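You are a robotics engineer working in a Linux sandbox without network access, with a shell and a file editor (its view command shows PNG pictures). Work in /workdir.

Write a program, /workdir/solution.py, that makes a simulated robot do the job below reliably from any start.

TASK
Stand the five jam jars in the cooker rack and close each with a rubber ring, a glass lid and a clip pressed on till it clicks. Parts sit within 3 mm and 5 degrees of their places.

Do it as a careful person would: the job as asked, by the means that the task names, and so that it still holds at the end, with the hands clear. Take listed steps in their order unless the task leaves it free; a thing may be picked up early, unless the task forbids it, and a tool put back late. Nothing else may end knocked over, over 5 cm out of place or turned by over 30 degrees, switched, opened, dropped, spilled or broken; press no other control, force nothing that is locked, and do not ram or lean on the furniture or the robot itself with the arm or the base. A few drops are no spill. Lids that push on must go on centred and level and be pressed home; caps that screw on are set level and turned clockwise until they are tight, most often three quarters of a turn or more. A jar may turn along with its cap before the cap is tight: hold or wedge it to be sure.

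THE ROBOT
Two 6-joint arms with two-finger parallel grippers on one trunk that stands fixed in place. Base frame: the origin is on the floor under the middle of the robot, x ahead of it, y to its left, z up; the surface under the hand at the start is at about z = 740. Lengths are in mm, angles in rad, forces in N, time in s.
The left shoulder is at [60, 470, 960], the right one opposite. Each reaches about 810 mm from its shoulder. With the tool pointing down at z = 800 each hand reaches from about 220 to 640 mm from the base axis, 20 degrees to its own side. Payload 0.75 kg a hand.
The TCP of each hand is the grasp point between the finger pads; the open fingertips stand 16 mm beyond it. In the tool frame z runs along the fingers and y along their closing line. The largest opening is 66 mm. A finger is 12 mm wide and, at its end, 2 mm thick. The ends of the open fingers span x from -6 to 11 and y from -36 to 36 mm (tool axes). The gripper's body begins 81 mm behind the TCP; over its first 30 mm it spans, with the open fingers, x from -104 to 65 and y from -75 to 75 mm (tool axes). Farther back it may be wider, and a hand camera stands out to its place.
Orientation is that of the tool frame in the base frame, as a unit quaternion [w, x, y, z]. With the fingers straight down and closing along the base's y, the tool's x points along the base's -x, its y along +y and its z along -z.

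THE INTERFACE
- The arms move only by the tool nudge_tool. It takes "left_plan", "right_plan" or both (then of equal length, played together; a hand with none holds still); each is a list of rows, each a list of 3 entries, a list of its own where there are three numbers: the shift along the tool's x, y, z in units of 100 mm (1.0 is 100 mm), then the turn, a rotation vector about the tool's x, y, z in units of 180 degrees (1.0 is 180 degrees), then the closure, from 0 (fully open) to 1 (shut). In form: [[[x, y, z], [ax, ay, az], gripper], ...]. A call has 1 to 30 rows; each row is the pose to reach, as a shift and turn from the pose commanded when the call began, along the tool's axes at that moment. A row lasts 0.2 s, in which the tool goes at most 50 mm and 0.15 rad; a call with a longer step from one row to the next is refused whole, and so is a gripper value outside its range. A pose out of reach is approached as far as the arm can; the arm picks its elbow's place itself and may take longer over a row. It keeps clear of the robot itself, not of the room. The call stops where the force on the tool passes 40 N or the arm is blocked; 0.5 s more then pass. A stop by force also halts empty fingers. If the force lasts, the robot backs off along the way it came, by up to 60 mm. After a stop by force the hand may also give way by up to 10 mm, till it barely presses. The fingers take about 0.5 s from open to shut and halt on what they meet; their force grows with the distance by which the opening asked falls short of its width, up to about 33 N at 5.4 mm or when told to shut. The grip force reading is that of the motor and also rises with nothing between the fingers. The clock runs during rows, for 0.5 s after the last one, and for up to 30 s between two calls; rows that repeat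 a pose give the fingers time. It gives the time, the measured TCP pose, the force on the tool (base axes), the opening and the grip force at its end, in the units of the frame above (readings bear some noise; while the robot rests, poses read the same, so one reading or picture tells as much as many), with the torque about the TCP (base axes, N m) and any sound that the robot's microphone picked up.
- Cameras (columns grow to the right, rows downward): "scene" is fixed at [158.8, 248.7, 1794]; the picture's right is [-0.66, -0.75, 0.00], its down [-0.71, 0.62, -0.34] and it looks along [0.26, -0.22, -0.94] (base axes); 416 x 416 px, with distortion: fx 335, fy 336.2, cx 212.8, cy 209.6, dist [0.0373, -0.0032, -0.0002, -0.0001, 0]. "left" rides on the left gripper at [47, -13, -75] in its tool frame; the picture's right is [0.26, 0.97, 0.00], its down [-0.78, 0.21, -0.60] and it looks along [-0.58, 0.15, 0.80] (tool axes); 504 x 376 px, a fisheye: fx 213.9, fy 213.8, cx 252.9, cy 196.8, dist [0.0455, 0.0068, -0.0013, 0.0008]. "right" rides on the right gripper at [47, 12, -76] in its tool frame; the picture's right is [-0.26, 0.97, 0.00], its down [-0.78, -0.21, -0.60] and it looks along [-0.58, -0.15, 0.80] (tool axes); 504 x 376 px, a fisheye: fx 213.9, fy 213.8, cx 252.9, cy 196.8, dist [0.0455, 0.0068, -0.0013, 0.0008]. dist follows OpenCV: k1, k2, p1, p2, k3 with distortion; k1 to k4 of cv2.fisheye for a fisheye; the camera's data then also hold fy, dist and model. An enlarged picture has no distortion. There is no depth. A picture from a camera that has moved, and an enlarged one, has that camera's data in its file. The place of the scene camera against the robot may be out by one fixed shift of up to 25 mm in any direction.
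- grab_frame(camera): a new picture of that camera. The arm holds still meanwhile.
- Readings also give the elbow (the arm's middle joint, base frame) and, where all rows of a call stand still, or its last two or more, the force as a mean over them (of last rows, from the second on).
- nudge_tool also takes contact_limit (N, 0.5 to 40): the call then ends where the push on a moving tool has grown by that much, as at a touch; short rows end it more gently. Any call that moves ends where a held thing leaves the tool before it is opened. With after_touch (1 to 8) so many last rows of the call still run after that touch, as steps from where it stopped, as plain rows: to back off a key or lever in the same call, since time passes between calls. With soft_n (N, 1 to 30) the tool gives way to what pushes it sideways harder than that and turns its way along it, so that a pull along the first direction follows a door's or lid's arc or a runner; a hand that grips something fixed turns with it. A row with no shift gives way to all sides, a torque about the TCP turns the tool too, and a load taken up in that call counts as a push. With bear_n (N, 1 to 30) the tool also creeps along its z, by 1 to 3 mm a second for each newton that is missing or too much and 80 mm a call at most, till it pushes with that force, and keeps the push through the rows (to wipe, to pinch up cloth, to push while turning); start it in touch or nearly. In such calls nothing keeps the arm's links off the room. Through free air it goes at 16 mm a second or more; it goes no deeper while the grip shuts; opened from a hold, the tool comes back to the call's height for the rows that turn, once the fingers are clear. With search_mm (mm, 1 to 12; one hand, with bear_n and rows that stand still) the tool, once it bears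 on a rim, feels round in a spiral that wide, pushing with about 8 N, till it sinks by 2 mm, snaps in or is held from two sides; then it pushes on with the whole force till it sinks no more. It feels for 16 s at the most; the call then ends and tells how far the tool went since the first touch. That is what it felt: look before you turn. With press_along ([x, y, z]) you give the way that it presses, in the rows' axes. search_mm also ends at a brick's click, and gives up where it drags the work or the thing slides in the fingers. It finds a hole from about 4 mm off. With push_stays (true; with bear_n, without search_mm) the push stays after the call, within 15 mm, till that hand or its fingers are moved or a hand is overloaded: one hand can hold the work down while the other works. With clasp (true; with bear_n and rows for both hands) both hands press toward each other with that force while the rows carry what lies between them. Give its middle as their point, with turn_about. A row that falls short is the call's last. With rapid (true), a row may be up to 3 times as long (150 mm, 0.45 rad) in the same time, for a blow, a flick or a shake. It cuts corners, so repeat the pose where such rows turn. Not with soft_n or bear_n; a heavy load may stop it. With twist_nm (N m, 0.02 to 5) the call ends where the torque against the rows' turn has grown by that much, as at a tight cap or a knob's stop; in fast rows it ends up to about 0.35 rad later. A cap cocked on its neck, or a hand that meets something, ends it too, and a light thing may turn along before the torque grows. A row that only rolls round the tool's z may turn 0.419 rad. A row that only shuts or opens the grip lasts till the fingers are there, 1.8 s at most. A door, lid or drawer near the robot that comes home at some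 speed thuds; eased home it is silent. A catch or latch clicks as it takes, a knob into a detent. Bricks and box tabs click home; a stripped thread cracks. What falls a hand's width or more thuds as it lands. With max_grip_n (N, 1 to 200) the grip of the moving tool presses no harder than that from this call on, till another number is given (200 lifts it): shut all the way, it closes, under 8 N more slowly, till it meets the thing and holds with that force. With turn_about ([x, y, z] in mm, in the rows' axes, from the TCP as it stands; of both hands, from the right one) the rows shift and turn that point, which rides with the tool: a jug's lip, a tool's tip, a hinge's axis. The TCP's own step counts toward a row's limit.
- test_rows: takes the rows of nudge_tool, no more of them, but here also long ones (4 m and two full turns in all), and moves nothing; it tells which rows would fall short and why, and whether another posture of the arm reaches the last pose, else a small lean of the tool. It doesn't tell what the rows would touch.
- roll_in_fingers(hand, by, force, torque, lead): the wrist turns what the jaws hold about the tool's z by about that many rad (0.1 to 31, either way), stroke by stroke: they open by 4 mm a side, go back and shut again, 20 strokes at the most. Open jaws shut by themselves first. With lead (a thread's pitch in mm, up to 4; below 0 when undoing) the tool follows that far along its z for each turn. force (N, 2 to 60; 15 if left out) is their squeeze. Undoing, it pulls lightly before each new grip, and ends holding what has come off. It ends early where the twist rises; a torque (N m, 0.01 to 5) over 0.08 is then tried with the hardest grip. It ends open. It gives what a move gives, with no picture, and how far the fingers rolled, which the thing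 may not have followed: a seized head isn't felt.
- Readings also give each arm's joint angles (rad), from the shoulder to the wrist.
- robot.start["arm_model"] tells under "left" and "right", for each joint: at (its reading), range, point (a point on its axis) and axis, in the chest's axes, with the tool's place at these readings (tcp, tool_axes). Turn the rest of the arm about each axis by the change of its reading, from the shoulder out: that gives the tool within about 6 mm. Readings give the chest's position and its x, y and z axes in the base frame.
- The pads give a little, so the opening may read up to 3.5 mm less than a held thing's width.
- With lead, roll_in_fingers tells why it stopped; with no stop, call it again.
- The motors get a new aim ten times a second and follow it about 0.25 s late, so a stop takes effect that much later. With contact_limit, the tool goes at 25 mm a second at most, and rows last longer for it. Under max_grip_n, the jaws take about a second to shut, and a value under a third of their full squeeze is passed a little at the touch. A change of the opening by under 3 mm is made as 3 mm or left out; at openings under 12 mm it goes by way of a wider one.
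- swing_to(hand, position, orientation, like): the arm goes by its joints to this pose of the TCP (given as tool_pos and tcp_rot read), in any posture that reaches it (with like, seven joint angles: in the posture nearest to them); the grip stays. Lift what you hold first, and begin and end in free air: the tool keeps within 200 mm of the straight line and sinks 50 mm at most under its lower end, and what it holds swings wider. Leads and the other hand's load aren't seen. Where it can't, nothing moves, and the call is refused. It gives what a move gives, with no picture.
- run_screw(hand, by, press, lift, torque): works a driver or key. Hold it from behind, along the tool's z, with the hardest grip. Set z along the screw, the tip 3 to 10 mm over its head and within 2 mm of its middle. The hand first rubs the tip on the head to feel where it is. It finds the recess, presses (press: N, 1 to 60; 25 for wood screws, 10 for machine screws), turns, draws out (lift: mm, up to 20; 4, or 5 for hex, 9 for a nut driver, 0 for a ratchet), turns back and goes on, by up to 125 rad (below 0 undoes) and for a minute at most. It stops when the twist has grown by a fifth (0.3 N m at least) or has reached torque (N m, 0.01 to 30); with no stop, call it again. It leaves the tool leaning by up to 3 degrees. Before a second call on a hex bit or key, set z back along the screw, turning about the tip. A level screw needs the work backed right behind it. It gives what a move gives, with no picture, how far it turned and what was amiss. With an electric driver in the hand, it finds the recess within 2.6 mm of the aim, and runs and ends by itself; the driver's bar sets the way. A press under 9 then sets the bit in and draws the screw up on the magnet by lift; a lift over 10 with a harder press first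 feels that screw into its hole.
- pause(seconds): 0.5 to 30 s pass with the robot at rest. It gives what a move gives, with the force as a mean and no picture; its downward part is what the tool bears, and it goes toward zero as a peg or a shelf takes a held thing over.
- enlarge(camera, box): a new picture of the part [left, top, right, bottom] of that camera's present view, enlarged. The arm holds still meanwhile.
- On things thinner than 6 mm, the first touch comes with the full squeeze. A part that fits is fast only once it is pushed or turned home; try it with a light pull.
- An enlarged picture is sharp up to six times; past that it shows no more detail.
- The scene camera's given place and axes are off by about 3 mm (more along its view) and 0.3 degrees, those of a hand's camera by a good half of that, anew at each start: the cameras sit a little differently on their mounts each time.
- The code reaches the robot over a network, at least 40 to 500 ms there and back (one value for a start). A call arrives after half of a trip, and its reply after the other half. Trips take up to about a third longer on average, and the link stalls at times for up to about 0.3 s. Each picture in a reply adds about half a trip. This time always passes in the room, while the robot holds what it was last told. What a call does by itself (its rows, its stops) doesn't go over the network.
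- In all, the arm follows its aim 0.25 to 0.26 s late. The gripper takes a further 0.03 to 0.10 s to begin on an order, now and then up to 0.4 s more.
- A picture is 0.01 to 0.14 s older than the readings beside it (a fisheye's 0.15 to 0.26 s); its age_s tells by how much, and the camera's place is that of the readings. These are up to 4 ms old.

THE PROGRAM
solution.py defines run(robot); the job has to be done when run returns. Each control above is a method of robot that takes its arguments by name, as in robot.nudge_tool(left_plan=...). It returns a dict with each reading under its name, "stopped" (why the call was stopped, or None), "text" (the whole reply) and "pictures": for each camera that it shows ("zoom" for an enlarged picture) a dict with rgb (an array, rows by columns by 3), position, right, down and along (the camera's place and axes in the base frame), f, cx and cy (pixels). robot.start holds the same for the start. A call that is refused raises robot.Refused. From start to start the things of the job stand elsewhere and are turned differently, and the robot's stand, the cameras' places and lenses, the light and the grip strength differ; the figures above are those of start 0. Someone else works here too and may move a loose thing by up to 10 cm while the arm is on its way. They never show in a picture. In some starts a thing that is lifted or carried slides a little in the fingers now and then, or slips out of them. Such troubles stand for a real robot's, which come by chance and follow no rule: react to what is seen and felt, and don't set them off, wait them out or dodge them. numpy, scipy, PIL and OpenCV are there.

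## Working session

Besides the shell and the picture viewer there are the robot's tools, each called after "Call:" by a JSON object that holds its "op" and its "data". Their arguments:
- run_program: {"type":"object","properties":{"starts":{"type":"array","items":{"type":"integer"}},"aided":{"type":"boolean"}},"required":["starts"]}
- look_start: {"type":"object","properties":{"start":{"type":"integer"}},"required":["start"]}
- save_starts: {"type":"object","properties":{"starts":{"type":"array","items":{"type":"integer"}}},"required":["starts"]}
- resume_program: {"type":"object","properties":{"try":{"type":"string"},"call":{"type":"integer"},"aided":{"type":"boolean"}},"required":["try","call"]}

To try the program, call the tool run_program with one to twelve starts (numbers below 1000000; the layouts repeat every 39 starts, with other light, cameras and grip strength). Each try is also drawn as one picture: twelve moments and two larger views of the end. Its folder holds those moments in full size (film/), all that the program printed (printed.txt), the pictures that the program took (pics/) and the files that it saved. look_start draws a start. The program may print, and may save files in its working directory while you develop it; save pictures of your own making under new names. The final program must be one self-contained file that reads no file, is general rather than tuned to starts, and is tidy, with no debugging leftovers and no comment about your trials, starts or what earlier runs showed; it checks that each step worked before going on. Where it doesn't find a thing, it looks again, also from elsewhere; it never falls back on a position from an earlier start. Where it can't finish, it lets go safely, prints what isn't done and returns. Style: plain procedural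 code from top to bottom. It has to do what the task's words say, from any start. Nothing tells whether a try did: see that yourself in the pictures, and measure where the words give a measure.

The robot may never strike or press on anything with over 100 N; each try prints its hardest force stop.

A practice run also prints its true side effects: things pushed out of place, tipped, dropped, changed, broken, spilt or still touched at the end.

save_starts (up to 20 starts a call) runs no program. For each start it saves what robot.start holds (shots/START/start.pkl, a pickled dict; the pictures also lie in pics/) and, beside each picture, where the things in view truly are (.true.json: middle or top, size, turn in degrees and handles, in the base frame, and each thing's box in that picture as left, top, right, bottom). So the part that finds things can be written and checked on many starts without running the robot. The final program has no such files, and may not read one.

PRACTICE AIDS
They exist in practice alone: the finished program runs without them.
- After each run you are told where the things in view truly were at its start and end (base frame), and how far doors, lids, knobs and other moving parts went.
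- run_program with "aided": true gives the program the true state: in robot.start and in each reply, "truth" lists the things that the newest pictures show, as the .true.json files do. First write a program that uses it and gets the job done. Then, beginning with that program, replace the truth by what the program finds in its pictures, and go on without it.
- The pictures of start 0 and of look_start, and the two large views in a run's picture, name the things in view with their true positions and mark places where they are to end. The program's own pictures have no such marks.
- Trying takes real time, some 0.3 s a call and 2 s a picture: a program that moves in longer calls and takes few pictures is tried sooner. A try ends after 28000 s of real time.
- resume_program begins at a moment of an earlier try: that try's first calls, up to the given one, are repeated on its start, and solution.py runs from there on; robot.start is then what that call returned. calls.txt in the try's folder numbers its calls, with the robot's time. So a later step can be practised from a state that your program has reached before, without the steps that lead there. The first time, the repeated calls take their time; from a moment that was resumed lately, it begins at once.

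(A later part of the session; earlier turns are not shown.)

```bash
cd /workdir && cat src/b_rack.py src/c_parts.py
```

```text
# ---------------------------------------------------------------- the rack as a landmark

PLATE = TABLE + 8.0
PLATE_RADIUS = 112.85
SOCKET_TOP = PLATE + 16.0
SOCKETS = np.array([76 * flat(np.pi / 2 + k * 2 * np.pi / 5) for k in range(5)])
HOLES = np.vstack([SOCKETS * 16 / 76, SOCKETS * 34 / 76, -SOCKETS * 34 / 76])
HANDLES = np.array([119 * flat(np.radians(angle)) for angle in (-6.5, -173.5)])
RACK = {}


def on_rack(points):
    return RACK["centre"] + np.asarray(points, float) @ rot_z(RACK["yaw"]).T


def match_holes(view, near, within, yaws):
    """Match the rack's holes near a point; gives their model points, where they seem to be, and the rack's yaw."""
    grid = plan_grid(near, within, 0.7)
    plan = cv2.GaussianBlur(np.nan_to_num(sample(view["rgb"].astype(np.float32).min(2), project(view, grid))), (0, 0), 1.5)
    around = np.min([np.roll(plan, np.round(8 * flat(a)[:2]).astype(int), (0, 1)) for a in np.arange(8) * np.pi / 4], 0)
    depth = np.clip(around - plan, 0, None)
    peaks = np.argwhere((depth == cv2.dilate(depth, np.ones((11, 11)))) & (depth > 12))
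    peaks = peaks[np.argsort(-depth[tuple(peaks.T)])[:25]]
    if len(peaks) < 7:
        return None
    spots = grid[tuple(peaks.T)]
    best = 0.0, None, None
    for yaw in yaws:
        for size in (0.9, 0.95, 1, 1.05, 1.1):
            pattern = size * HOLES @ rot_z(yaw).T
            tries = pattern[None, None] + (spots[:, None] - pattern[None, :5])[:, :, None]
            gaps = np.linalg.norm(tries.reshape(-1, 15, 1, 3) - spots, axis=3)
            scores = np.exp(-gaps.min(2) ** 2 / 18).sum(1)
            if scores.max() > best[0]:
                best = scores.max(), gaps[scores.argmax()], yaw
    found = best[1].min(1) < 6
    if found.sum() < 9:
        return None
    return HOLES[found], spots[best[1].argmin(1)[found]], best[2]


def locate_on_rack(view, spread, reaches):
    """Shift the view's camera till the plate's edge and holes fit; also gives how many points of each fit."""
    image = brightness(view)
    points, along, outward = joined([round_outline(RACK["centre"], PLATE_RADIUS, 120)]
                                    + [round_outline(hole, 2.8, 8, -1) for hole in on_rack(HOLES)])
    change, scale = np.zeros(6), np.r_[[spread] * 3, [spread / 200] * 3]
    for reach in reaches:
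        pixels, normals = outline_pixels(shifted(view, change), points, along, outward)
        edges, good = find_edges(image, pixels, normals, reach, 12)
        edges[120:], good[120:] = find_edges(image, pixels[120:], normals[120:], min(reach, 4), 12)

        def misses(change):
            return ((project(shifted(view, change), points) - edges) * normals).sum(1)

        change = least_squares(lambda c: np.r_[misses(c)[good], 0.3 * c / scale], change, loss="cauchy",
                               f_scale=max(0.3, reach / 8), x_scale=scale).x
    fits = good & (abs(misses(change)) < 0.7)
    return shifted(view, change), fits[:120].sum(), fits[120:].sum()


def locate_afresh(view):
    """The true place of a camera that sees the empty rack and may be centimetres off."""
    match = match_holes(view, RACK["centre"], 110, RACK["yaw"] + np.radians([-12, -8, -4, 0, 4, 8, 12]))
    if match is None:
        return None
    change = least_squares(lambda c: np.r_[(project(shifted(view, c), on_rack(match[0])) - project(view, match[1])).ravel(), c[:3] / 8, c[3:] / 0.06],
                           np.zeros(6), loss="soft_l1", x_scale=[1, 1, 1, .01, .01, .01]).x
    view, on_edge, on_holes = locate_on_rack(shifted(view, change), 30, (14, 7, 3, 2))
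    return view if on_edge > 55 and on_holes > 70 else None


def pose_looking_at(hand, point, azimuth, lean, distance, high=0.42, roll=0.0):
    """A tool pose whose camera has the point this far away, high above the picture's middle."""
    axes = aim(azimuth, lean) @ rot_z(roll)
    place, camera_axes = ARM[hand]["mount"]
    ray = axes @ camera_axes @ [0, -np.sin(high), np.cos(high)]
    return point - distance * ray - axes @ place, axes


def vantage(hand, point, distance, swivel=0.0, lean=0.15, high=0.42, roll=0.0):
    """The most upright pose in easy reach from which the hand's camera sees the point, or None."""
    azimuth = heading(point - shoulder(hand)) + swivel
    for lean in np.r_[np.arange(lean, 1.0, 0.09), np.arange(lean, -0.3, -0.09)]:
        pose = pose_looking_at(hand, point, azimuth, lean, distance, high, roll)
        if joint_margin(hand, joints_to_reach(hand, pose)) > 0.05:
            return pose
    return None


def find_rack(robot):
    """Look over the table's middle till the rack's pattern of holes shows."""
    for hand, x, y in (("left", 480, 0), ("right", 480, 0), ("left", 480, 180), ("right", 480, -180), ("left", 360, 0), ("right", 600, 0)):
        spot = np.array([x, y, PLATE])
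        swing(robot, hand, joints_to_reach(hand, vantage(hand, spot, 340, lean=0.3)))
        match = match_holes(look(robot, hand, circle(spot, 190)), spot, 200, np.radians(np.arange(-126, -54, 4)))
        if match is not None:
            RACK.update(centre=(match[1] - match[0] @ rot_z(match[2]).T).mean(0), yaw=match[2])
            return hand
        park(robot, hand)
    return None


def measure_fingers(robot, hand):
    """See where the open fingertips truly are against the camera, and put the TCP there."""
    arm = ARM[hand]
    outlines = [line_outline(np.array([[9, s * 32.85, 16], [-1.35, s * 32.85, 16], [-10.9, s * 35.6, -10]]), 0.8) for s in (-1, 1)]
    view = look(robot, hand, placed(true_pose(hand), joined(outlines)[0]), 20)
    view = dict(seen_from(view, hand, LEVEL), fingers=0 * view["fingers"])
    (shift, _), found = fit_outline(view, joined(outlines), (-arm["faults"][6, :3], np.eye(3)), [3, 3, 4, 0, 0, 0])
    if found > 0.6:
        arm["mount"] = arm["mount"][0] - shift, arm["mount"][1]
        arm["located"] = [(q, (placed(seen, shift), seen[1])) for q, seen in arm["located"]]
        arm["faults"][6, :3] += shift
    return found > 0.6


def white_balance(views):
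    """The gains for red, green and blue that make the rack's plate grey."""
    points = np.vstack([circle(RACK["centre"], radius, 60) for radius in (45, 60, 75, 90, 108)])
    colours = np.vstack([sample(np.float32(view["rgb"]), project(view, points)[None])[0] for view in views])
    colours = colours[(colours.max(1) < 245) & (colours.min(1) > 60)]
    cast = np.median(colours / colours.mean(1, keepdims=True), 0)
    return cast.max() / cast


def calibrate(robot, hand):
    """Look at the rack from many postures, and learn how the arm differs from its readings."""
    arm = ARM[hand]
    for swivel, lean, distance, roll in ((0, 10, 300, 0), (0, 35, 270, 0), (35, 30, 300, 0), (60, 25, 290, 0), (20, 15, 260, 60),
                                         (0, 40, 350, 0), (-35, 30, 300, 0), (-60, 25, 290, 0), (-20, 15, 260, -60), (0, 25, 240, 0)):
        pose = vantage(hand, RACK["centre"], distance, np.radians(swivel), np.radians(lean), roll=np.radians(roll))
        if pose is None or pose[0][2] < TABLE + 125:
            continue
        swing(robot, hand, joints_to_reach(hand, pose))
        view = locate_afresh(look(robot, hand, circle(RACK["centre"], 115), 25 if arm["rough"] else 8))
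        if view is not None:
            arm["located"].append((view["q"], tool_of(view, hand)))
            arm["views"].append(view)
            fit_faults(hand)
    return len(arm["located"]) >= 4


def find_handles(views):
    """Turn the rack's frame by fifths till its handles' posts stand out from what is on both sides of them."""
    fifths = np.arange(5) * 2 * np.pi / 5
    posts = np.array([(114 + 0.3 * z) * flat(heading(handle) + side) + z * UP for handle in HANDLES for side in (-0.1, 0.1) for z in range(8, 28, 3)])
    posts, score = on_rack(posts @ undone(rot_z(fifths))), 0
    for view in views:
        side = 4.5 * np.cross(posts - view["place"], UP) / apart(posts, view["place"])[..., None]
        left, post, right = (sample(log_colours(view), project(view, posts + k * side)) for k in (-1, 0, 1))
        standing_out = np.linalg.norm(post - left, axis=2) + np.linalg.norm(post - right, axis=2) - 2 * np.linalg.norm(left - right, axis=2)
        score += np.clip(np.nan_to_num(standing_out), 0, 0.4).mean(1)
    RACK["yaw"] += fifths[score.argmax()]


# ---------------------------------------------------------------- the parts and how they look

HEIGHT = {"jar": 66.0, "ring": 2.0, "lid": 11.0, "clip": 14.0}
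FLANGE = 60.0
CIRCLES = {"socket": [(27.0, 16), (28.2, 16)],
           "jar": [(22.2, 49), (28, 60), (17.4, 66), (19, 66), (20.4, 60), (28, 54.5)],
           "ring": [(28, 2), (21.2, 2)],
           "lid": [(27.9, 10), (21.4, 5), (26.8, 11), (27.9, 0)]}
JAR_CONES = [((19.8, 5.6), (22.2, 49)), ((21.7, 0), (25, 54.5)), ((28, 54.5), (28, 60)), ((19, 60), (19, 66))]
TAB_LINE = np.array([[27.1, 7, 2], [34.5, 5.5, 2], [36, 4, 2], [36, -4, 2], [34.5, -5.5, 2], [27.1, -7, 2]])
# A clip lying on its edge: x runs from the shoulders toward the arch, y from leg to leg.
CLIP_HALF = np.array([[-26.3, 31.6], [-21.75, 27.8], [-18.3, 29.4], [0, 29.4], [0, 21.8], [12.5, 9.0]])
CLIP_LINE = np.vstack([CLIP_HALF, CLIP_HALF[::-1] * [1, -1]])
MIDDLE = {"jar": 33 * UP, "ring": UP, "lid": 5 * UP, "clip": np.array([-7.0, 0, 7])}


def clip_standing_on(a, b):
    axes = rot_y(-np.pi / 2) @ rot_z(np.pi / 2 - heading(b - a))
    return at_height(-axes @ MIDDLE["clip"], 0.2 - axes[2, :2] @ a), axes


# How a dropped part may come to rest over a point of the table: a jar on its side, a clip on any two outer corners.
UPSETS = {"jar": [(np.array([-33, 0, 21.6]), rot_y(1.457))],
          "clip": [clip_standing_on(*CLIP_LINE[[a, b]]) for a, b in ((11, 0), (0, 3), (3, 5), (5, 6))]}


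def line_outline(corners, spacing):
    points, along = [], []
    for a, b in zip(corners[:-1], corners[1:]):
        length = np.linalg.norm(b - a)
        count = max(1, int(length / spacing))
        points += [a + (b - a) * (k + 1) / (count + 1) for k in range(count)]
        along += [(b - a) / length] * count
    return np.array(points), np.array(along)


def outline_of(kind, count=72):
    """Points on a part's edges, in its own frame, and the edges' directions there."""
    if kind == "clip":
        return line_outline(np.c_[CLIP_LINE, [HEIGHT["clip"]] * len(CLIP_LINE)], 1.2)
    return joined([round_outline(height * UP, radius, count)[:2] for radius, height in CIRCLES[kind]])


def solid_outline(kind, eye):
    """As outline_of, but with a ring's tab, and with all the edges of a clip's strip that face an eye at this place."""
    points, along = outline_of(kind, 240 if kind == "ring" else 72)
    if kind == "ring":
        return joined([(points[points[:, 0] < 27], along[points[:, 0] < 27]), line_outline(TAB_LINE, 0.6)])
    if kind != "clip":
        return points, along
    across, middle = np.cross(along, UP), points - 7 * UP
    edges = [line_outline(np.array([[x, y, 0], [x, y, 14]]), 2.0) for x, y in CLIP_LINE]
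    for side, level in ((-1, -1), (-1, 1), (1, -1), (1, 1)):
        shown = (side * ((eye - middle) * across).sum(1) > 0) | (level * (eye[2] - 7) > 0)
        edges.append(((middle + 0.4 * side * across + 7 * level * UP)[shown], along[shown]))
    return joined(edges)


def cone_outline(low, high, eye):
    """The edges that an eye beside it sees of a cone about the z axis between two circles, each a radius and a height."""
    edges = []
    for (radius, height), whole in ((low, eye[2] < low[1]), (high, eye[2] > high[1])):
        points, along, outward = round_outline(height * UP, radius, 48)
        shown = whole | (((eye - points) * outward).sum(1) > 0)
        edges.append((points[shown], along[shown]))
    for side in (-1, 1):
        outward = flat(heading(eye) + side * np.arccos(min(1, low[0] / apart(eye, 0 * UP))))
        edges.append(line_outline(np.array([radius * outward + height * UP for radius, height in (low, high)]), 1.5))
    return joined(edges)


def is_upset(kind, pose):
    return kind in UPSETS and abs(pose[1][2, 2]) < 0.5


def fit_outline(view, outline, pose, spread, thin=False):
    """The pose, within about spread of the given one, at which the outline lies best on the picture's edges.

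    With thin, the outline is a thin bright line. Also gives the share of the outline that was found.
    """
    image, spread = log_colours(view), np.asarray(spread, float)
    image[view["fingers"] > 0] = np.nan
    in_sight = sample(view["fingers"], project(view, placed(pose, outline[0]))[None])[0] != 1
    points, along = (part[in_sight] for part in outline)
    if len(points) < 15:
        return pose, 0.0
    trials = np.random.default_rng(1).uniform(-1, 1, (2500, 6))
    trials[0] = 0
    total, rows = np.zeros(6), np.arange(len(points))[:, None]
    for scale in (1, 0.6, 0.35, 0.2, 0.1, 0.05, 0.025):
        pixels, normals = outline_pixels(view, placed(pose, points), along @ pose[1].T, 0 * along)
        slope = np.stack([((project(view, placed(moved(pose, 0.01 * move), points)) - pixels) * normals).sum(1) * 100
                          for move in np.diag(spread * scale)], 1)
        shifts = slope @ trials.T
        reach = int(min(abs(shifts).max(), 150)) + 8
        values = sample(image, pixels[:, None] + normals[:, None] * np.arange(-reach, reach + 0.1, 0.5)[None, :, None])
        if thin:
            side = int(round(1.6 * view["f"] / np.linalg.norm(pose[0] - view["place"]) + 2))
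            grey = values.mean(2)
            strength = np.clip(grey - np.maximum(np.roll(grey, side, 1), np.roll(grey, -side, 1)), 0, None)
        else:
            strength = np.linalg.norm(np.roll(values, 2, 1) - np.roll(values, -2, 1), axis=2) / 1.7
        strength = np.nan_to_num(strength / (strength + 0.08)).astype(np.float32)
        smooth = cv2.GaussianBlur(strength, (0, 0), sigmaX=max(0.7, shifts.std() / 4), sigmaY=1e-3)
        scores = smooth[rows, np.clip(np.round(2 * (shifts + reach)).astype(int), 0, 4 * reach)].mean(0)
        scores -= 0.004 * ((total + trials * scale) ** 2 * (spread > 0)).sum(1)
        best = trials[np.argsort(-scores)[:5]].mean(0) * scale
        pose, total = moved(pose, best * spread), total + best
    return pose, float((strength[:, 2 * reach - 1:2 * reach + 2].max(1) > 0.4).mean())


def fit_part(view, kind, pose, spread, within=LEVEL):
    """As fit_outline, for a part; the spread holds for the frame in which the part has the pose within."""
    eye = (view["place"] - pose[0]) @ pose[1]
    lying = kind == "jar" and is_upset(kind, pose)
    points, along = joined([cone_outline(*cone, eye) for cone in JAR_CONES]) if lying else solid_outline(kind, eye)
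    frame, quality = fit_outline(view, (placed(within, points), along @ within[1].T), composed(pose, inverted(within)), spread)
    return composed(frame, within), quality


def edge_directions(plan):
    """For each cell, how clearly an edge runs there and which way, as a vector at twice its normal's angle."""
    gx, gy = (np.nan_to_num(cv2.Sobel(plan, cv2.CV_32F, k, 1 - k) / 8).reshape(plan.shape[:2] + (-1,)) for k in (0, 1))
    xx, yy, xy = (cv2.GaussianBlur(g.mean(2), (0, 0), 0.8) for g in (gx * gx, gy * gy, gx * gy))
    return np.stack([xx - yy, 2 * xy]) / (xx + yy + 0.035 ** 2)


def outline_match(directions, points, along, grain):
    """How well the edges agree with the outline, for each place of its origin."""
    middle = int(44 / grain)
    kernels = np.zeros((2, 2 * middle + 1, 2 * middle + 1), np.float32)
    cells = tuple(np.round(points[:, :2].T / grain).astype(int) + middle)
    np.add.at(kernels[0], cells, along[:, 1] ** 2 - along[:, 0] ** 2)
    np.add.at(kernels[1], cells, -2 * along[:, 0] * along[:, 1])
    return sum(cv2.filter2D(d, -1, k, borderType=cv2.BORDER_CONSTANT) for d, k in zip(directions, kernels)) / len(points)


def colours_at(view, points):
    """The colours at those of the points that are in sight; black if most are hidden."""
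    colours = sample(np.where(view["fingers"][..., None] > 0, np.nan, log_colours(view)), project(view, points)[None])[0]
    in_sight = np.isfinite(colours[:, 0])
    return colours[in_sight] if in_sight.mean() > 0.4 else np.zeros((1, 3))


def rubber_share(view, pose):
    return is_rubber(colours_at(view, placed(pose, circle(2 * UP, 24.6)))).mean()


def has_colour(view, kind, pose):
    """Whether jam is red, rubber orange and a lid pale green where this part would be; glare turns them white."""
    if kind == "jar":
        colours = colours_at(view, placed(pose, np.vstack([circle(49 * UP, r) for r in (10, 15, 20)])))
        return is_jam(colours).mean() > 0.15 and np.mean(is_jam(colours) | (colours.mean(1) > 4.9)) > 0.8
    if kind == "ring":
        return rubber_share(view, pose) > 0.6
    if kind == "lid":
        colours = colours_at(view, placed(pose, np.vstack([circle(10 * UP, r) for r in (8, 16, 23)])))
        red, green, blue = np.median(colours, 0)
        if pose[0][2] > PLATE + 30:
            return red - green < 0.1
        around = colours_at(view, placed(pose, circle(5 * UP, 37)))
        glaring = np.percentile(colours, 10) > 5.4 and is_table(around).mean() > 0.7
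        return glaring or (-0.21 < red - green < -0.03 and green - blue < 0.15 and green > np.percentile(around[:, 1], 30) + 0.25)
    return True


def tab_turned(view, pose):
    """A ring's pose, turned so that its x axis points along the tab, or None if no tab shows."""
    outward = circle(0 * UP, 1, 180)
    ring, *beyond = sample(log_colours(view), project(view, placed(pose, [2 * UP + r * outward for r in (25, 30.5, 32, 33.5)])))
    unlike = np.mean(beyond, 0) - ring
    alike = np.nan_to_num(np.clip(1 - np.linalg.norm(unlike - 0.5 * unlike.mean(1, keepdims=True), axis=1) / 0.25, 0, 1))
    left, tab, right = (np.mean([np.roll(alike, k + side) for k in range(-3, 4)], 0) for side in (-11, 0, 11))
    fit = tab - np.maximum(left, right)
    pose, quality = fit_outline(view, line_outline(TAB_LINE, 0.6), (pose[0], pose[1] @ rot_z(heading(outward[fit.argmax()]))), [0, 0, 0, 0, 0, 0.08])
    return pose if quality > 0.5 and fit.max() > 0.2 else None


def spot(view, kind, near, within, most=4):
    """Parts of a kind that rest at about near's height within this distance: (quality, pose), the best first."""
    grain, found = 1.3, []
    grid = plan_grid(near, within + 36, grain)
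    pixel_size = np.linalg.norm(near - view["place"]) / view["f"]
    points, along = outline_of(kind)
    if kind == "clip":
        grey = log_colours(view, 0.6).mean(2)
        ridges = cv2.morphologyEx(grey, cv2.MORPH_TOPHAT, np.ones((int(1.2 / pixel_size) * 2 + 3,) * 2))
        plan = sample(cv2.GaussianBlur(ridges, (0, 0), 0.7 / pixel_size), project(view, grid + HEIGHT[kind] * UP))
        directions, yaws = edge_directions(plan), np.radians(np.arange(0, 360, 6))
        scores = np.array([outline_match(directions, points @ rot_z(yaw).T, along @ rot_z(yaw).T, grain) for yaw in yaws])
    else:
        image, yaws = log_colours(view, max(0.8, 0.5 / pixel_size)), [0.0]
        scores = np.mean([outline_match(edge_directions(sample(image, project(view, grid + points[k, 2] * UP))),
                                        points[k:k + 72], along[k:k + 72], grain) for k in (0, 72)], 0)[None]
    best = scores.max(0) * (np.linalg.norm(grid - near, axis=2) < within)
    peaks = np.argwhere((best == cv2.dilate(best, np.ones((13, 13)))) & (best > 0.22))
    for cell in map(tuple, peaks[np.argsort(-best[tuple(peaks.T)])][:3 * most]):
        pose = grid[cell], rot_z(yaws[scores[(slice(None),) + cell].argmax()])
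        if len(found) < most and has_colour(view, kind, pose) and all(apart(pose[0], other[0]) > 30 for _, other in found):
            pose, quality = fit_outline(view, (points, along), pose, [2.5, 2.5, 0, 0, 0, 0.09 * (kind == "clip")], kind == "clip")
            if quality > 0.5:
                found.append((quality, pose))
    return sorted(found, key=lambda entry: -entry[0])


def orange_in(view):
    """Where a picture shows rubber that belongs to none of the known rings."""
    orange = np.float32(is_rubber(log_colours(view)))
    for pose in known("ring"):
        for line in [circle(UP, radius) for radius in (21, 25, 29)] + [TAB_LINE]:
            cv2.polylines(orange, [project(view, placed(pose, line)).clip(-9999, 9999).astype(np.int32)], True, 0,
                          int(6 * view["f"] / np.linalg.norm(pose[0] - view["place"])) + 1)
    return cv2.GaussianBlur(orange, (0, 0), 1.0)


def ring_by_colour(views, near, within):
    """The rough pose of a ring that lies or leans any way about here, and how well it covers the rubber in the pictures."""
    masks, rng = [orange_in(view) for view in views], np.random.default_rng(2)

    def orange(points):
        return np.mean([np.nan_to_num(sample(mask, project(view, points))) for mask, view in zip(masks, views)], 0)

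    def cover(tries, step):
        axes = undone(Rotation.from_rotvec(tries[:, 3:]).as_matrix())
        on, off = (orange(tries[:, None, :3] + np.vstack([circle(UP, 21.2 + s, 20), circle(UP, 28 - s, 21)]) @ axes) for s in (step, -step))
        return (on - off).mean(1) - 0.02 * np.maximum(apart(tries, near) - within, 0)

    points = near + rng.uniform(-1, 1, (600, 600, 3)) * [within + 25, within + 25, 50]
    points = points[(orange(points) > 0.6) & (points[..., 2] > TABLE - 5)]
    if len(points) < 10:
        return None, 0.0
    tilts = rot_z(rng.uniform(0, 2 * np.pi, 20000))[:, :, 0] * 1.5 * rng.uniform(0, 1, (20000, 1)) ** 1.5
    tries = np.c_[rng.choice(points, 20000) - Rotation.from_rotvec(tilts).apply(rng.choice(circle(UP, 24.6), 20000)), tilts]
    for step in (3.4, 3.4, 3.4, 2.7, 2, 1.5, 1.2, 1, 0.8):
        best = tries[np.argsort(-cover(tries, step))[:60]]
        across = rng.normal(0, 0.5, (3000, 1)) * (rng.choice(best, 3000) - rng.choice(best, 3000))
        tries = np.vstack([best, np.repeat(best, 50, 0) + across + step * rng.normal(0, [0.3, 0.3, 0.5, 0.02, 0.02, 0], (3000, 6))])
    return (best[0, :3], turn(best[0, 3:])), cover(best[:1], 3)[0]


def locate_ring(views, near):
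    """The pose of a ring within a finger's length of a pose, or None. A tilt looks much like its mirror image, so both are tried."""
    rough, cover = ring_by_colour(views, near[0], 25)
    if cover < 0.3:
        return None
    fits = []
    for view in views:
        ray = (view["place"] - rough[0]) / np.linalg.norm(view["place"] - rough[0])
        mirrored = 2 * (rough[1][:, 2] @ ray) * ray - rough[1][:, 2]
        for place, normal in ((rough[0], rough[1][:, 2]), (rough[0], mirrored), (rough[0], UP), (near[0], UP)):
            start = place, rot_z(heading(normal)) @ rot_y(np.arctan(apart(normal, 0 * UP) / normal[2]))
            pose = fit_outline(view, outline_of("ring"), start, [3, 3, 3] + [0.1 * (normal is not UP)] * 2 + [0])[0]
            quality = np.mean([fit_outline(other, outline_of("ring"), pose, [1, 1, 1, 0, 0, 0])[1] for other in views])
            fits.append((quality + 0.05 * (normal is UP) + 0.1 * (pose[1][:, 2] @ near[1][:, 2] - 1), pose))
    quality, pose = max(fits, key=lambda fit: fit[0])
    note(views[0], "sight", "ring", pose, quality, (near[0], rot_z(heading(pose[1][:, 0])))); say("   cover", cover, "tilt", np.degrees(np.arccos(pose[1][2, 2])))  #dev
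    if quality < 0.5 or is_known("ring", pose):
        return None
    pose = pose[0], pose[1] @ rot_z(heading(near[1][:, 0] @ pose[1]))
    return next(filter(None, (tab_turned(view, pose) for view in views)), pose)


def blobs(view, kind, centre, within):
    """The middles of patches of jam or, for a clip that shows its broad side, of narrow patches on the table; the clearest first."""
    grid = plan_grid(at_height(centre, TABLE + 24), within + 40, 2.0)
    colours = sample(log_colours(view), project(view, grid))
    mask = np.float32(is_jam(colours)) if kind == "jar" else cv2.morphologyEx(np.float32(~is_table(colours)), cv2.MORPH_TOPHAT, np.ones((13, 13)))
    density = cv2.GaussianBlur(mask, (0, 0), 7)
    peaks = (density == cv2.dilate(density, np.ones((21, 21)))) & (density > 0.12) & (apart(grid, centre) < within)
    return grid[peaks][np.argsort(-density[peaks])]


def fit_upset(view, kind, near):
    """The pose and quality of the best fit of a part that has fallen over about here, on the table or across the rack's sockets."""
    fits = [fit_part(view, kind, near, [4, 4, 4, 0.1, 0.1, 0]) if is_upset(kind, near) else (near, 0.0)]
    for place in blobs(view, kind, placed(near, MIDDLE[kind]), 45)[:2]:
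        ground = at_height(place, SOCKET_TOP - 3 if apart(place, RACK["centre"]) < PLATE_RADIUS else TABLE)
        rough = [(*fit_part(view, kind, composed((ground, rot_z(yaw)), upset), [14, 14, 0, 0, 0, 0.2], upset), upset)
                 for upset in UPSETS[kind] for yaw in np.radians(np.arange(0, 360, 20))]
        for pose, _, upset in sorted(rough, key=lambda fit: -fit[1])[:6]:
            tilted, quality = fit_part(view, kind, pose, [6, 6, 10, 0, 0.3, 0.1], upset)
            fits += [fit_part(view, kind, pose, [3, 3, 2, 0, 0.03, 0.05], upset), (tilted, quality - 0.05)]
    return max(fits, key=lambda fit: fit[1])


def fit_upright(view, kind, near):
    """The pose and quality of the best fit of a part about here; it counts as level unless a tilt fits clearly better."""
    starts = [(near[0], rot_z(heading(near[1][:, 0])))] + [pose for _, pose in spot(view, kind, near[0], 22, 1)]
    pose, quality = max((fit_part(view, kind, start, [2.5, 2.5, 2, 0, 0, 0.05 * (kind == "clip")]) for start in starts), key=lambda fit: fit[1])
    for start in (pose, near) if near[1][2, 2] < 0.999 else (pose,):
        tilted, better = fit_part(view, kind, start, [4, 4, 4, 0.2, 0.2, 0])
        if better > quality + 0.1:
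            pose, quality = tilted, better
    return pose, quality * has_colour(view, kind, pose)


def locate(view, kind, near):
    """The pose of a part that lies about here, or None."""
    if kind == "ring":
        return locate_ring([view], near)
    pose, quality = fit_upright(view, kind, near if near[1][2, 2] > 0.87 else (at_height(placed(near, MIDDLE[kind]), TABLE), np.eye(3)))
    if kind in UPSETS and quality < 0.72:
        upset, better = fit_upset(view, kind, near)
        note(view, "upset", kind, upset, better, near)  #dev
        if better > max(quality + 0.1, 0.66 if kind == "clip" else 0.6):
            return upset
    note(view, "sight", kind, pose, quality, (near[0], near[1] if kind == "clip" else np.eye(3)))  #dev
    if quality < (0.72 if kind == "clip" else 0.55) or is_known(kind, pose):
        return None
    return pose if kind == "clip" else (pose[0], pose[1] @ rot_z(heading(near[1][:, 0] @ pose[1])))
```

```bash
cd /workdir && cat src/d_world.py src/dev.py exp/drop.py exp/full.py st2.sh
```

```text
# ---------------------------------------------------------------- what lies where

KINDS = ("jar", "ring", "lid", "clip")
SEAT = {"socket": PLATE, "jar": PLATE, "ring": PLATE + FLANGE, "lid": PLATE + FLANGE + 2, "clip": PLATE + FLANGE + 13.4}
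STACK_TOP = (SOCKET_TOP, PLATE + 66, PLATE + 66, PLATE + 73, PLATE + 76)
ARCH_TOP = PLATE + 87
RING_STAND = TABLE + 20.0
OVERHEAD = 895.0
CELL = 5.0
CELLS = plan_grid(np.array([550.0, 100.0, TABLE]), 800, CELL)
NOWHERE = np.zeros(CELLS.shape[:2], bool)
MAP = {"bare": NOWHERE.copy(), "board": NOWHERE, "height": 0.0 * NOWHERE, "room": 0.0 * NOWHERE, "stands": []}
PARTS = []
STACKS = []


def cell_of(points):
    return tuple(np.moveaxis(np.clip(np.round((points - CELLS[0, 0])[..., :2] / CELL).astype(int), 0, len(CELLS) - 1), -1, 0))


def is_on_the_board(part):
    return part["kind"] == "ring" and abs(part["pose"][0][2] - RING_STAND) < 6 and apart(part["pose"][0], RACK["centre"]) > PLATE_RADIUS + 15


def map_large_things():
    """Give a height to what hides much of the table: the rings' board is low, the card behind the rack rises steeply."""
    solid = cv2.morphologyEx(np.uint8(~MAP["bare"]), cv2.MORPH_OPEN, cv2.getStructuringElement(cv2.MORPH_ELLIPSE, (15, 15)))
    labels = cv2.connectedComponents(solid)[1]
    MAP["stands"] = [part["pose"][0] for part in PARTS if is_on_the_board(part)] or MAP["stands"]
    from_stands = np.min([apart(CELLS, place) for place in MAP["stands"]], 0, initial=np.inf)
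    board = (solid > 0) & ((from_stands < 120) | MAP["board"]) & np.isin(labels, [labels[cell_of(place)] for place in MAP["stands"]])
    ahead = CELLS - RACK["centre"]
    card = (solid > 0) & ~board & (ahead[..., 0] > 125) & (abs(ahead[..., 1]) < 380)
    rise = np.minimum(3 * CELL * cv2.distanceTransform(solid, cv2.DIST_L2, 5), 260)
    MAP["height"] = np.maximum(cv2.dilate(card * (TABLE + rise), np.ones((5, 5))), board * (TABLE + 10))
    MAP["room"] = CELL * cv2.distanceTransform(1 - solid, cv2.DIST_L2, 5)
    MAP["board"] = board


def board_has_moved():
    return (MAP["bare"] & (cv2.erode(np.uint8(MAP["board"]), np.ones((3, 3))) > 0)).sum() > 10


def middle_of(part):
    return placed(part["pose"], MIDDLE[part["kind"]])


def remember(kind, pose, quality, seated=False, misfits=0):
    """Note a part, how surely it was seen, whether it sits in its place, and how often it would not go on."""
    PARTS.append(dict(kind=kind, pose=pose, quality=quality, seated=seated, misfits=misfits))


def forget(part):
    PARTS[:] = [other for other in PARTS if other is not part]


def known(kind):
    """The poses of all parts of a kind that have been noted or are in a stack."""
    return ([part["pose"] for part in PARTS if part["kind"] == kind]
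            + [(at_height(stack["place"], SEAT[kind]), rot_z(stack["tab"])) for stack in STACKS if stack["done"] > KINDS.index(kind)])


def is_known(kind, pose):
    return any(np.linalg.norm(pose[0] - other[0]) < 8 for other in known(kind))


def parts_at(stack):
    return [part for part in PARTS if apart(part["pose"][0], stack["place"]) < 35]


def rack_cylinders(done):
    """Upright cylinders round the rack's handles and its stacks with so many parts each, as rows of x, y, radius and top."""
    rows = [(*place[:2], 15, PLATE + 35) for place in on_rack(HANDLES)]
    rows += [(*stack["place"][:2], 29.5, STACK_TOP[count]) for stack, count in zip(STACKS, done)]
    return rows + [(*stack["place"][:2], 18, ARCH_TOP) for stack, count in zip(STACKS, done) if count == len(KINDS)]


def obstacles(without=None):
    """Cylinders round all that stands on the rack and the table, without those at a given place."""
    rows = rack_cylinders([stack["done"] for stack in STACKS]) + [(*place[:2], 27, RING_STAND + 3) for place in MAP["stands"]]
    for part in PARTS:
        points = placed(part["pose"], outline_of(part["kind"], 12)[0])
        rows.append((*middle_of(part)[:2], apart(points, middle_of(part)).max(), points[:, 2].max()))
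    return np.array([row for row in np.array(rows) if without is None or apart(row, without) > 10])


def ground_under(points):
    return np.maximum(MAP["height"][cell_of(points)], np.where(apart(points, RACK["centre"]) < PLATE_RADIUS + 3, PLATE, TABLE))


def hand_points(gap):
    """Points on the fingers and on the gripper's body, in the tool frame."""
    rail = [(x, y, -81) for x in (-25, 25) for y in np.linspace(-75, 75, 7)]
    camera = [(x, y, z) for x, z in ((45, -75), (65, -75), (65, -111), (55, -150)) for y in (-38, -13, 13, 38)]
    block = [(x, y, z) for x, z in ((-55, -81), (-80, -81), (-104, -81), (-104, -111), (-55, -150)) for y in (-30, 0, 30)]
    return np.vstack([finger_points(gap), rail, camera, block])


def clearance(poses, points, cylinders):
    """For each of many tool poses, the least distance of the tool's points from the things on the table."""
    world = poses[0][:, None] + points @ undone(poses[1])
    ground = ground_under(world)
    least = world[..., 2] - ground + 25 * ((ground < RING_STAND) & (world[..., 2] > ground - 3))
    for cylinder in cylinders[apart(cylinders[:, None], poses[0]).min(1) < 220]:
        least = np.minimum(least, np.maximum(apart(world, cylinder) - cylinder[2], world[..., 2] - cylinder[3]))
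    return least.min(1)


def overhead(hand, pose):
    """The pose lifted over all that stands on the table, and drawn in a little where the arm is stretched."""
    rise = np.maximum(OVERHEAD - pose[0][..., 2:], 0)
    outward = (pose[0] - HAND * pose[1][..., 2] - shoulder(hand)) * [1, 1, 0]
    reach = np.linalg.norm(outward, axis=-1, keepdims=True)
    return pose[0] + rise * (UP - np.clip((reach - 540) / 300, 0, 0.15) * outward / reach), pose[1]


def travel(robot, hand, goal, like=None):
    """Rise, swing over everything and come down to a pose; False if the move was stopped."""
    arm = ARM[hand]
    if true_pose(hand)[0][2] < OVERHEAD - 15 and not follow(robot, hand, [overhead(hand, true_pose(hand))], 20):
        return False
    end = joints_to_reach(hand, overhead(hand, goal), joints_to_reach(hand, goal) if like is None else like)
    points = np.vstack([hand_points(66), arm["load"]])
    for rise in np.arange(0, 0.65, 0.1):
        middle = (arm["q"] + end) / 2 + rise * np.array([0, -1, 0.5, 0, 0, 0])
        path = np.vstack([np.linspace(arm["q"], middle, 12), np.linspace(middle, end, 12)])
        room = clearance(tool_at(hand, path.T, arm["faults"]), points, obstacles())
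        if room.min() > min(40, room[0] - 3, room[-1] - 3):
            break
    if (rise > 0 and not swing(robot, hand, middle)) or not swing(robot, hand, end):
        return False
    return goal[0][2] > OVERHEAD or follow(robot, hand, [goal], 20)


def park(robot, hand):
    pose = np.array([260.0, -560.0 * SIDE[hand], 1010.0]), aim(-0.3 * SIDE[hand], 0.1)
    for _ in range(2):
        if not ARM[hand]["parked"]:
            ARM[hand]["parked"] = travel(robot, hand, pose) if STACKS else swing(robot, hand, joints_to_reach(hand, pose))
    return ARM[hand]["parked"]


def make_way_for(robot, hand):
    return park(robot, "left" if hand == "right" else "right")


def look_over(robot, centre, swivel=0.0, aside=0.0):
    """A picture of a patch of the table from high above, or from a little aside; None where neither hand gets one."""
    for hand in sorted(SIDE, key=lambda hand: apart(centre, shoulder(hand))):
        pose = vantage(hand, centre + aside, 330, swivel, lean=0.15 if centre[0] < 700 else 0.5, high=0.5)
        if pose is not None and pose[0][2] > OVERHEAD - 15 and make_way_for(robot, hand) and travel(robot, hand, pose):
            return look(robot, hand, circle(centre + 10 * UP, 145))
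    return None


def note_parts(view, centre):
    """Add the loose parts that a picture shows; of two sightings at one place the better one counts."""
    for kind, height in (("jar", TABLE), ("lid", TABLE), ("clip", TABLE), ("ring", RING_STAND), ("ring", TABLE)):
        for quality, pose in spot(view, kind, at_height(centre, height), 170, 6):
            if kind == "ring":
                if (height == TABLE) != (is_table(colours_at(view, circle(pose[0], 8))).mean() > 0.5):
                    continue
                pose = tab_turned(view, pose) or pose
            rivals = [other for other in PARTS if apart(middle_of(other), middle_of(dict(kind=kind, pose=pose))) < 45]
            if (quality > (0.7 if kind == "clip" else 0.6) and apart(pose[0], RACK["centre"]) > PLATE_RADIUS + 15
                    and all(quality > other["quality"] for other in rivals)):
                for rival in rivals:
                    forget(rival)
                remember(kind, pose, quality)


def note_stray_ring(robot, view, centre):
    """Where a picture shows a ring that is not known, look at it from two more sides and note how it lies."""
    rough, cover = ring_by_colour([view], at_height(centre, TABLE + 45), 160)
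    say("stray", cover, rough and rough[0])  #dev
    if cover > 0.3 and MAP["height"][cell_of(rough[0])] < TABLE + 60:
        views = [look_over(robot, at_height(rough[0], TABLE), aside=60 * flat(angle)) for angle in (1.2, -1.2)]
        pose = locate_ring([*filter(None, views), view], (rough[0], np.eye(3)))
        if pose is not None:
            remember("ring", pose, 1.5)


def sight(robot, hand, kind, near):
    """The pose of a part from an enlarged picture, or None if it is not about where it should be."""
    points = [circle(placed(near, MIDDLE[kind]) + side * HEIGHT[kind] / 2 * UP, 52) for side in (-1, 1)]
    return locate(look(robot, hand, np.vstack(points), 2), kind, near)


def note_upset_part(robot, view, centre, kind):
    """Enlarge what looks like a jar or a clip and belongs to nothing known, and note how it lies."""
    for place in blobs(view, kind, centre, 170)[:6]:
        taken = [middle_of(part) for part in PARTS] + [at_height(stack["place"], PLATE + 30) for stack in STACKS if stack["done"]]
        on_table = MAP["height"][cell_of(place)] < TABLE + 60 and (kind == "jar" or apart(place, RACK["centre"]) > PLATE_RADIUS + 12)
        if missing(kind) > 0 and on_table and all(apart(place, other) > 38 for other in taken):
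            pose = sight(robot, view["hand"], kind, (at_height(place, TABLE), np.eye(3)))
            if pose is not None and all(apart(placed(pose, MIDDLE[kind]), other) > 38 for other in taken):
                remember(kind, pose, 1.5)


def missing(kind):
    """How many parts of a kind are neither in the rack nor seen."""
    return len(STACKS) - len(known(kind))


def patches(shift=0.0):
    """Middles of overlapping patches that cover the table, in an order that keeps the way short."""
    return [np.array([x + shift, y + shift, TABLE]) for k, y in enumerate(range(630, -451, -180)) for x in (330, 520, 710)[::1 - k % 2 * 2]]


def survey(robot, centres, swivel=0.0, wanted=()):
    """Look over these patches, or only till no part of the wanted kinds is missing."""
    for centre in centres:
        if wanted and all(missing(kind) <= 0 for kind in wanted):
            break
        view = look_over(robot, centre, swivel)
        if view is not None:
            MAP["bare"] |= is_table(sample(log_colours(view, 1.5), project(view, CELLS))) & (apart(CELLS, centre) < 260)
            for kind in UPSETS:
                if kind in wanted:
                    note_upset_part(robot, view, centre, kind)
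            if "ring" in wanted and missing("ring") > 0:
                note_stray_ring(robot, view, centre)
            note_parts(view, centre)
            if wanted:
                drop_false_parts()


def drop_false_parts():
    """Forget what lies on the card, and the weakest sightings where there are too many."""
    PARTS[:] = sorted((part for part in PARTS if part["quality"] > 1 or MAP["height"][cell_of(part["pose"][0])] < TABLE + 20), key=lambda part: part["quality"])
    for part in PARTS[:]:
        if missing(part["kind"]) < 0:
            forget(part)


def follow_rack(view):
    """Shift the rack and its stacks to where a picture from above shows its holes, if that is elsewhere."""
    match = match_holes(view, RACK["centre"], 150, RACK["yaw"] + np.radians(np.arange(-36, 36, 4)))
    if match is None:
        return
    holes, seen = match[0] - match[0].mean(0), match[1] - match[1].mean(0)
    yaw = np.arctan2(np.cross(holes, seen)[:, 2].sum(), (holes * seen).sum())
    centre = (match[1] - match[0] @ rot_z(yaw).T).mean(0)
    say("rack seen", centre - RACK["centre"], np.degrees(wrap(yaw - RACK["yaw"])))  #dev
    if apart(centre, RACK["centre"]) + 76 * abs(wrap(yaw - RACK["yaw"])) > 3:
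        for stack in STACKS:
            stack.update(place=centre + rot_z(yaw - RACK["yaw"]) @ (stack["place"] - RACK["centre"]), tab=stack["tab"] + yaw - RACK["yaw"])
        RACK.update(centre=centre, yaw=yaw)




# ---- development only
import pickle, sys, time, traceback
np.set_printoptions(precision=1, suppress=True, linewidth=220)
LOG=[]; OUT=open('out.txt','w'); NCALL=[0]; CAP=[1200]
def say(*a):
    print(f'[{NCALL[0]}]',*[round(float(x),2) if isinstance(x,(float,np.floating)) else x for x in a],file=OUT); OUT.flush()
class Spy:
    def __init__(s,r): s.r=r; s.start=r.start; s.Refused=r.Refused; s.truth=r.start.get('truth')
    def __getattr__(s,n):
        f=getattr(s.r,n)
        def g(**kw):
            if NCALL[0]>CAP[0]: raise RuntimeError('cap')
            rep=f(**kw); NCALL[0]+=1
            if 'left_tool_pos' in rep and n!='enlarge': LOG.append(dict(n=n,call=NCALL[0],hands=[h for h in SIDE if h+'_plan' in kw or kw.get('hand')==h],rep={k:v for k,v in rep.items() if k not in ('pictures','truth','text')}))
            if 'truth' in rep: s.truth=rep['truth']
            if rep.get('stopped'): say('STOP',rep['stopped'][:200])
            for l in rep['text'].split('\n'):
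                if any(w in l for w in ('sound','click','thud','heard','short','reach','slid')) and l!='heard: snap': say('TEXT',l[:200])
            return rep
        return g
_send=send
def send(robot,hand,poses,closures=None,**o):
    n=len(LOG); r=_send(robot,hand,poses,closures,**o); LOG[-1]['cmd']=[joints_for(hand,p,ARM[hand]['q']) for p in poses]; LOG[-1]['hand']=hand; LOG[-1]['q']=ARM[hand]['q']; LOG[-1]['tag']=TAG[0]; return r
def keep(name='state'):
    A={h:dict(a,views=[]) for h,a in ARM.items()}
    pickle.dump((A,RACK,PARTS,STACKS,MAP,NCALL[0]),open(f'{name}_{NCALL[0]}.pkl','wb')); say('kept',name)
def restore(robot,path):
    a,r,p,st,m,n=pickle.load(open(path,'rb')); ARM.update(a); [x.setdefault('balance',np.ones(3)) for x in ARM.values()]; RACK.update(r); NCALL[0]=n; PARTS[:]=p; STACKS[:]=st; MAP.update(m); [s.setdefault("reopened",False) for s in STACKS]; MAP["stands"]=m.get("stands") or [q["pose"][0] for q in p if q["pose"][0][2]>750 and q["pose"][0][2]<770]; [(q.setdefault('misfits',0),q.setdefault('seated',False)) for q in PARTS]
VIEWS=[]
_look=look
def look(robot,hand,points,margin=8):
    v=_look(robot,hand,points,margin); v['call']=NCALL[0]; v['tag']=TAG[0]; v['mount']=ARM[hand]['mount']; v['gap']=ARM[hand]['gap']; v['rack']=dict(RACK); v['tool']=tool_of(v,hand); VIEWS.append(v); return v
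TAG=['']
def truth(robot,name): return [t for t in robot.start['truth'] if t['name']==name]
job=run
def run(robot):
    robot=Spy(robot); t0=time.time()
    try: main(robot)
    except Exception: say(traceback.format_exc()); print('EXC')
    keep('end'); say('real',time.time()-t0,'cpu',time.process_time())
    say('DONE',[s['done'] for s in STACKS]); [v.update(fingers=v['fingers'].astype(np.uint8)) for v in VIEWS]; pickle.dump(VIEWS,open('views.pkl','wb')); pickle.dump(LOG,open('log.pkl','wb'))
def note(view,what,kind,pose,quality,expected):
    view.setdefault('fits',[]).append((kind,pose)); view.setdefault('notes',[]).append((what,kind,pose,quality,expected)); say(' ',what,kind,round(quality,2),pose[0]-expected[0],'deg',np.degrees(turn_vector(pose[1]@expected[1].T)))
def resume(robot,run):
    import glob
    f=sorted(glob.glob(f'/workdir/runs/{run}/state_*.pkl'),key=lambda f:int(f.split('_')[-1][:-4]))
    for p in f:
        a=pickle.load(open(p,'rb'))[0]
        if all(np.linalg.norm(a[h]['read'][0]-robot.start[h+'_tool_pos'])<4 for h in SIDE): restore(robot,p); return say('resumed',p)
    raise RuntimeError('no state')
# test of the recovery: the fingers open once or twice per kind somewhere on the way
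CAP[0]=2400
RNG=np.random.default_rng(); PLAN={}; PENDING=[None]
_carry=carry_out; _swing=swing; _follow=follow
def carry_out(robot,move):
    k=move['kind']; PLAN[k][0]+=1; PENDING[0]=RNG.choice(['rise','swing','swing','swing','down']) if PLAN[k][0] in PLAN[k][1] else None
    r=_carry(robot,move); PENDING[0]=None; return r
def drop(robot,hand,way):
    say('INJECT',PENDING[0],true_pose(hand)[0]); PENDING[0]=None; s=ARM[hand]['sent']; c=max(0,1-(ARM[hand]['gap']+9)/66)
    send(robot,hand,[(s[0]+way*k,s[1]) for k in (1,2,3,3,3)],[c]*5); set_gap(robot,hand,0); return False
def swing(robot,hand,q):
    if len(ARM[hand]['load']) and PENDING[0]=='swing':
        q0=ARM[hand]['q']; f=RNG.uniform(0,.9); _swing(robot,hand,q0+f*(q-q0)); d=tool_at(hand,q)[0]-ARM[hand]['read'][0]
        return drop(robot,hand,d/np.linalg.norm(d)*min(20,np.linalg.norm(d)/3)*[1,1,0])
    r=_swing(robot,hand,q)
    if len(ARM[hand]['load']) and PENDING[0]=='down': return drop(robot,hand,-5*UP)
    return r
def follow(robot,hand,goals,step=35.,touching=False):
    r=_follow(robot,hand,goals,step,touching)
    if len(ARM[hand]['load']) and PENDING[0]=='rise': return drop(robot,hand,RNG.uniform(3,14)*UP)
    return r
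def main(robot):
    for k,n in DROPS.items(): PLAN[k]=[0,set(RNG.choice(np.arange(1,6),n,replace=False))]
    job(robot)
DROPS=dict(jar=1,ring=2,lid=1,clip=1)
main=job
#!/bin/bash
for d in runs/$1_start*; do echo -n "== ${d:5} "; grep -E "INJECT|NOT GRIP|STOP|NO MOVE|down False|Error|DONE|BOARD|GONE" $d/out.txt | sed 's/NOT GRIPPED.*/NG/; s/INJECT \([a-z]*\).*/I/; s/STOP.*held thing.*/SLIP/; s/STOP.*force.*/FORCE/; s/down False.*/DF/; s/NO MOVE \([a-z]*\).*/NM-\1/; s/^\[\([0-9]*\)\] /\1:/' | tr '\n' ' ' | cut -c1-700; echo; done
```

```bash
cd /workdir && cat t68.py; cat ed.py; cat t14.py | head -40; cat t45.py; ./st2.sh 039
```

```text
import glob,re,collections
R=[]
for d in sorted(glob.glob('runs/02[6-9]_*')+glob.glob('runs/03[3789]_*')):
    try: T=open(d+'/out.txt').read()
    except: continue
    for blk in re.split(r'(?=\[\d+\] MOVE )',T)[1:]:
        m=re.match(r'\[(\d+)\] MOVE ring (\w+) (-?\d+) (\d+) ([\d.]+) \[(.*?)\] -> \[(.*?)\] (\w+)',blk)
        if not m: continue
        g=re.search(r'grip ring ([\d.]+) miss \[(.*?)\] F \[(.*?)\]',blk); p=[float(x) for x in m[6].split()]
        if not g and 'NOT GRIPPED' not in blk: continue
        res='NG' if 'NOT GRIPPED' in blk else 'inj' if 'INJECT' in blk else 'slip' if re.search(r'PUT FAILED 0\.[0-3]',blk) else 'pf' if 'PUT FAILED' in blk else 'ok'
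        where='table' if p[2]<744.5 else 'stand' if 757<p[2]<761 else 'jar' if 806<p[2]<810 else 'odd'
        R.append((where,m[4],int(m[3]),res,d[5:],m[1],g and float(g[1]),g and g[2],g and g[3]))
C=collections.defaultdict(collections.Counter)
for r in R: C[r[0],r[1]][r[3]]+=1
for k in sorted(C): print(k,dict(C[k]))
for r in sorted(R,key=lambda r:r[2]):
    if r[0]=='table' and r[1]=='32': print(*r[2:])
print([r[2:6] for r in R if r[3]=='slip' and r[0]!='table'])
def sub(f,a,b):
    f='/workdir/src/'+f+'.py'; s=open(f).read(); assert s.count(a)==1,(f,a,s.count(a)); open(f,'w').write(s.replace(a,b))
def between(f,a,b,new):
    f='/workdir/src/'+f+'.py'; s=open(f).read(); i=s.index(a); j=s.index(b,i) if b else len(s); open(f,'w').write(s[:i]+new+s[j:])
import pickle,sys,glob
from sol import *
from lib0 import *
from t12 import plan_picture
def state(d,k=0):
    a,r,p,st,m,n=pickle.load(open(sorted(glob.glob(d+'/state_*.pkl')+glob.glob(d+'/end_*.pkl'),key=lambda f:int(f.split('_')[-1][:-4]))[k],'rb')); ARM.update(a); RACK.update(r); PARTS[:]=p; STACKS[:]=st; MAP.update(m); [s.setdefault("reopened",False) for s in STACKS]; MAP["stands"]=m.get("stands") or [q["pose"][0] for q in p if q["pose"][0][2]>750 and q["pose"][0][2]<770]; [(q.setdefault('misfits',0),q.setdefault('seated',False)) for q in PARTS]; return n
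if __name__=='__main__':
  ims=[]
  for d in sys.argv[1:]:
    d='runs/'+d; state(d); ims.append(plan_picture([v for v in pickle.load(open(d+'/views.pkl','rb')) if v['tag']=='survey']))
    print(d,[(p['kind'],p['pose'][0].round(),round(p['quality'],2)) for p in PARTS if p['quality']<.75])
  sheet(ims,'a',2)
def balanced_views(d):
    V=pickle.load(open(d+'/views.pkl','rb'))
    for h in SIDE:
        if 'balance' in ARM[h]: continue
        cal=[seen_from(v,h,s) for v in V if v['hand']==h and v['tag']=='' for q,s in ARM[h]['located'] if np.allclose(q,v['q'])]
        g=white_balance(cal)
        for v in V:
            if v['hand']==h: v['rgb']=np.uint8(np.minimum(v['rgb']*g,255))
    return V
# planner only: whole job with perfect execution, with the rack shifted and turned
import sys,time
from sol import *
from t14 import state
np.set_printoptions(precision=0,suppress=True,linewidth=200)
for d in sys.argv[2:]:
    state('runs/'+d); rng=np.random.default_rng(int(sys.argv[1])); t=time.time()
    if int(sys.argv[1]):
        RACK['centre']=RACK['centre']+np.r_[rng.uniform(-10,25),rng.uniform(-25,25),0]; RACK['yaw']+=rng.uniform(-.35,.35)
        for s,p in zip(STACKS,on_rack(SOCKETS)): s['place']=p
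    out=[]
    def do(m):
        forget(m['part']); end=m['end'] if m['kind']=='clip' or m['kind']=='ring' else (m['end'][0],np.eye(3)); out.append(f"{m['kind'][0]}{'' if m['stack'] else '~'}{m['cost']:.0f}"); return end
    for part in PARTS[:]:
        m=plan_move([part],STACKS[0],directly=False) if in_the_racks_lee(part) else None
        if m: remember(m['kind'],do(m),2)
    while un:=[s for s in STACKS if s['done']<4 and s['tries']<9]:
        s=min(un,key=precedence); kind=KINDS[s['done']]; here=[p for p in parts_at(s) if p['kind']==kind]
        if here:
            forget(here[0]); s.update(done=s['done']+1,tries=0)
            if kind=='ring': s['tab']=heading(here[0]['pose'][1][:,0])
            continue
        s['tries']+=1; m=plan_move([p for p in PARTS if p['kind']==kind],s)
        if m is None: out.append('NOMOVE'); s['tries']=9
        else: remember(kind,do(m),2)
    print(d,RACK['centre'][:2],[s['done'] for s in STACKS],' '.join(out),round(time.time()-t),flush=True)
== 039_start123 234:I 316:I 436:I 490:NG 543:NG 561:NG 581:NG 599:NG 614:NG 632:NG 655:NG 673:NG 690:NG 706:NG 724:NG 774:I 957:I 1057:NM-ring 1129:NG 1149:NG 1173:NG 1565:DONE [4, 4, 4, 4, 1] 

== 039_start124 260:I 313:I 402:I 442:FORCE 475:SLIP 475:NG 590:NG 675:I 1034:NM-lid 1423:I 1498:NM-lid 2331:DONE [4, 4, 4, 2, 4] 

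== 039_start126 199:I 362:I 420:I 572:NM-ring 587:NM-ring 668:I 854:I 956:NM-ring 973:NM-ring 991:DONE [4, 4, 4, 1, 4] 

== 039_start128 189:I 373:I 407:I 538:NG 665:NM-ring 680:NM-ring 790:I 843:I 996:NM-ring 1013:NM-ring 1031:DONE [4, 4, 4, 1, 4] 

== 039_start129 150:I 324:I 400:NG 426:NG 453:NG 486:SLIP 856:I 1562:SLIP 1562:DF 1580:NM-ring 1592:NM-ring 1606:DONE [4, 1, 4, 4, 4] 

== 039_start131 270:I 359:I 391:I 609:I 715:I 763:NG 765:SLIP 788:NG 789:FORCE 814:NG 816:SLIP 839:NG 876:NG 877:FORCE 925:NG 927:SLIP 950:NG 952:SLIP 988:NG 990:SLIP 1027:NG 1029:SLIP 1076:NG 1137:NG 1139:SLIP 1174:NG 1176:SLIP 1199:NG 1201:SLIP 1226:NG 1228:SLIP 1252:NG 1254:SLIP 1278:NG 1280:SLIP 1306:NG 1308:SLIP 1331:NG 1333:SLIP 1358:NG 1360:SLIP 1383:NG 1385:SLIP 1408:NG 1410:SLIP 1435:NG 1437:SLIP 1472:NG 1474:SLIP 1521:NG 1546:NG 1571:NG 1572:FORCE 1573:SLIP 1609:NG 1611:SLIP 1648:NG 1650:SLIP 1709:NG 1711:SLIP 1747:NG 1749:SLIP 1774:NG 1811:NG 1813:SLIP 1851:NG 1853:SLIP 1876:NG 1901:NG 1903:SLIP 1926:NG 1928:SLIP 1951:NG 1953:SLIP 1979:NG 1981:SLIP 2004:NG 2006:SLIP 2029:NG 2031:SLIP 2055:NG 2056

== 039_start132 176:I 329:SLIP 440:I 537:I 615:NG 632:NG 760:I 815:DF 827:DF 839:DF 979:I 1325:DONE [4, 4, 4, 4, 4] 

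== 039_start133 209:I 345:I 402:I 473:NM-ring 486:NM-ring 560:I 674:I 873:NM-ring 888:NM-ring 902:DONE [4, 1, 4, 4, 4] 
```

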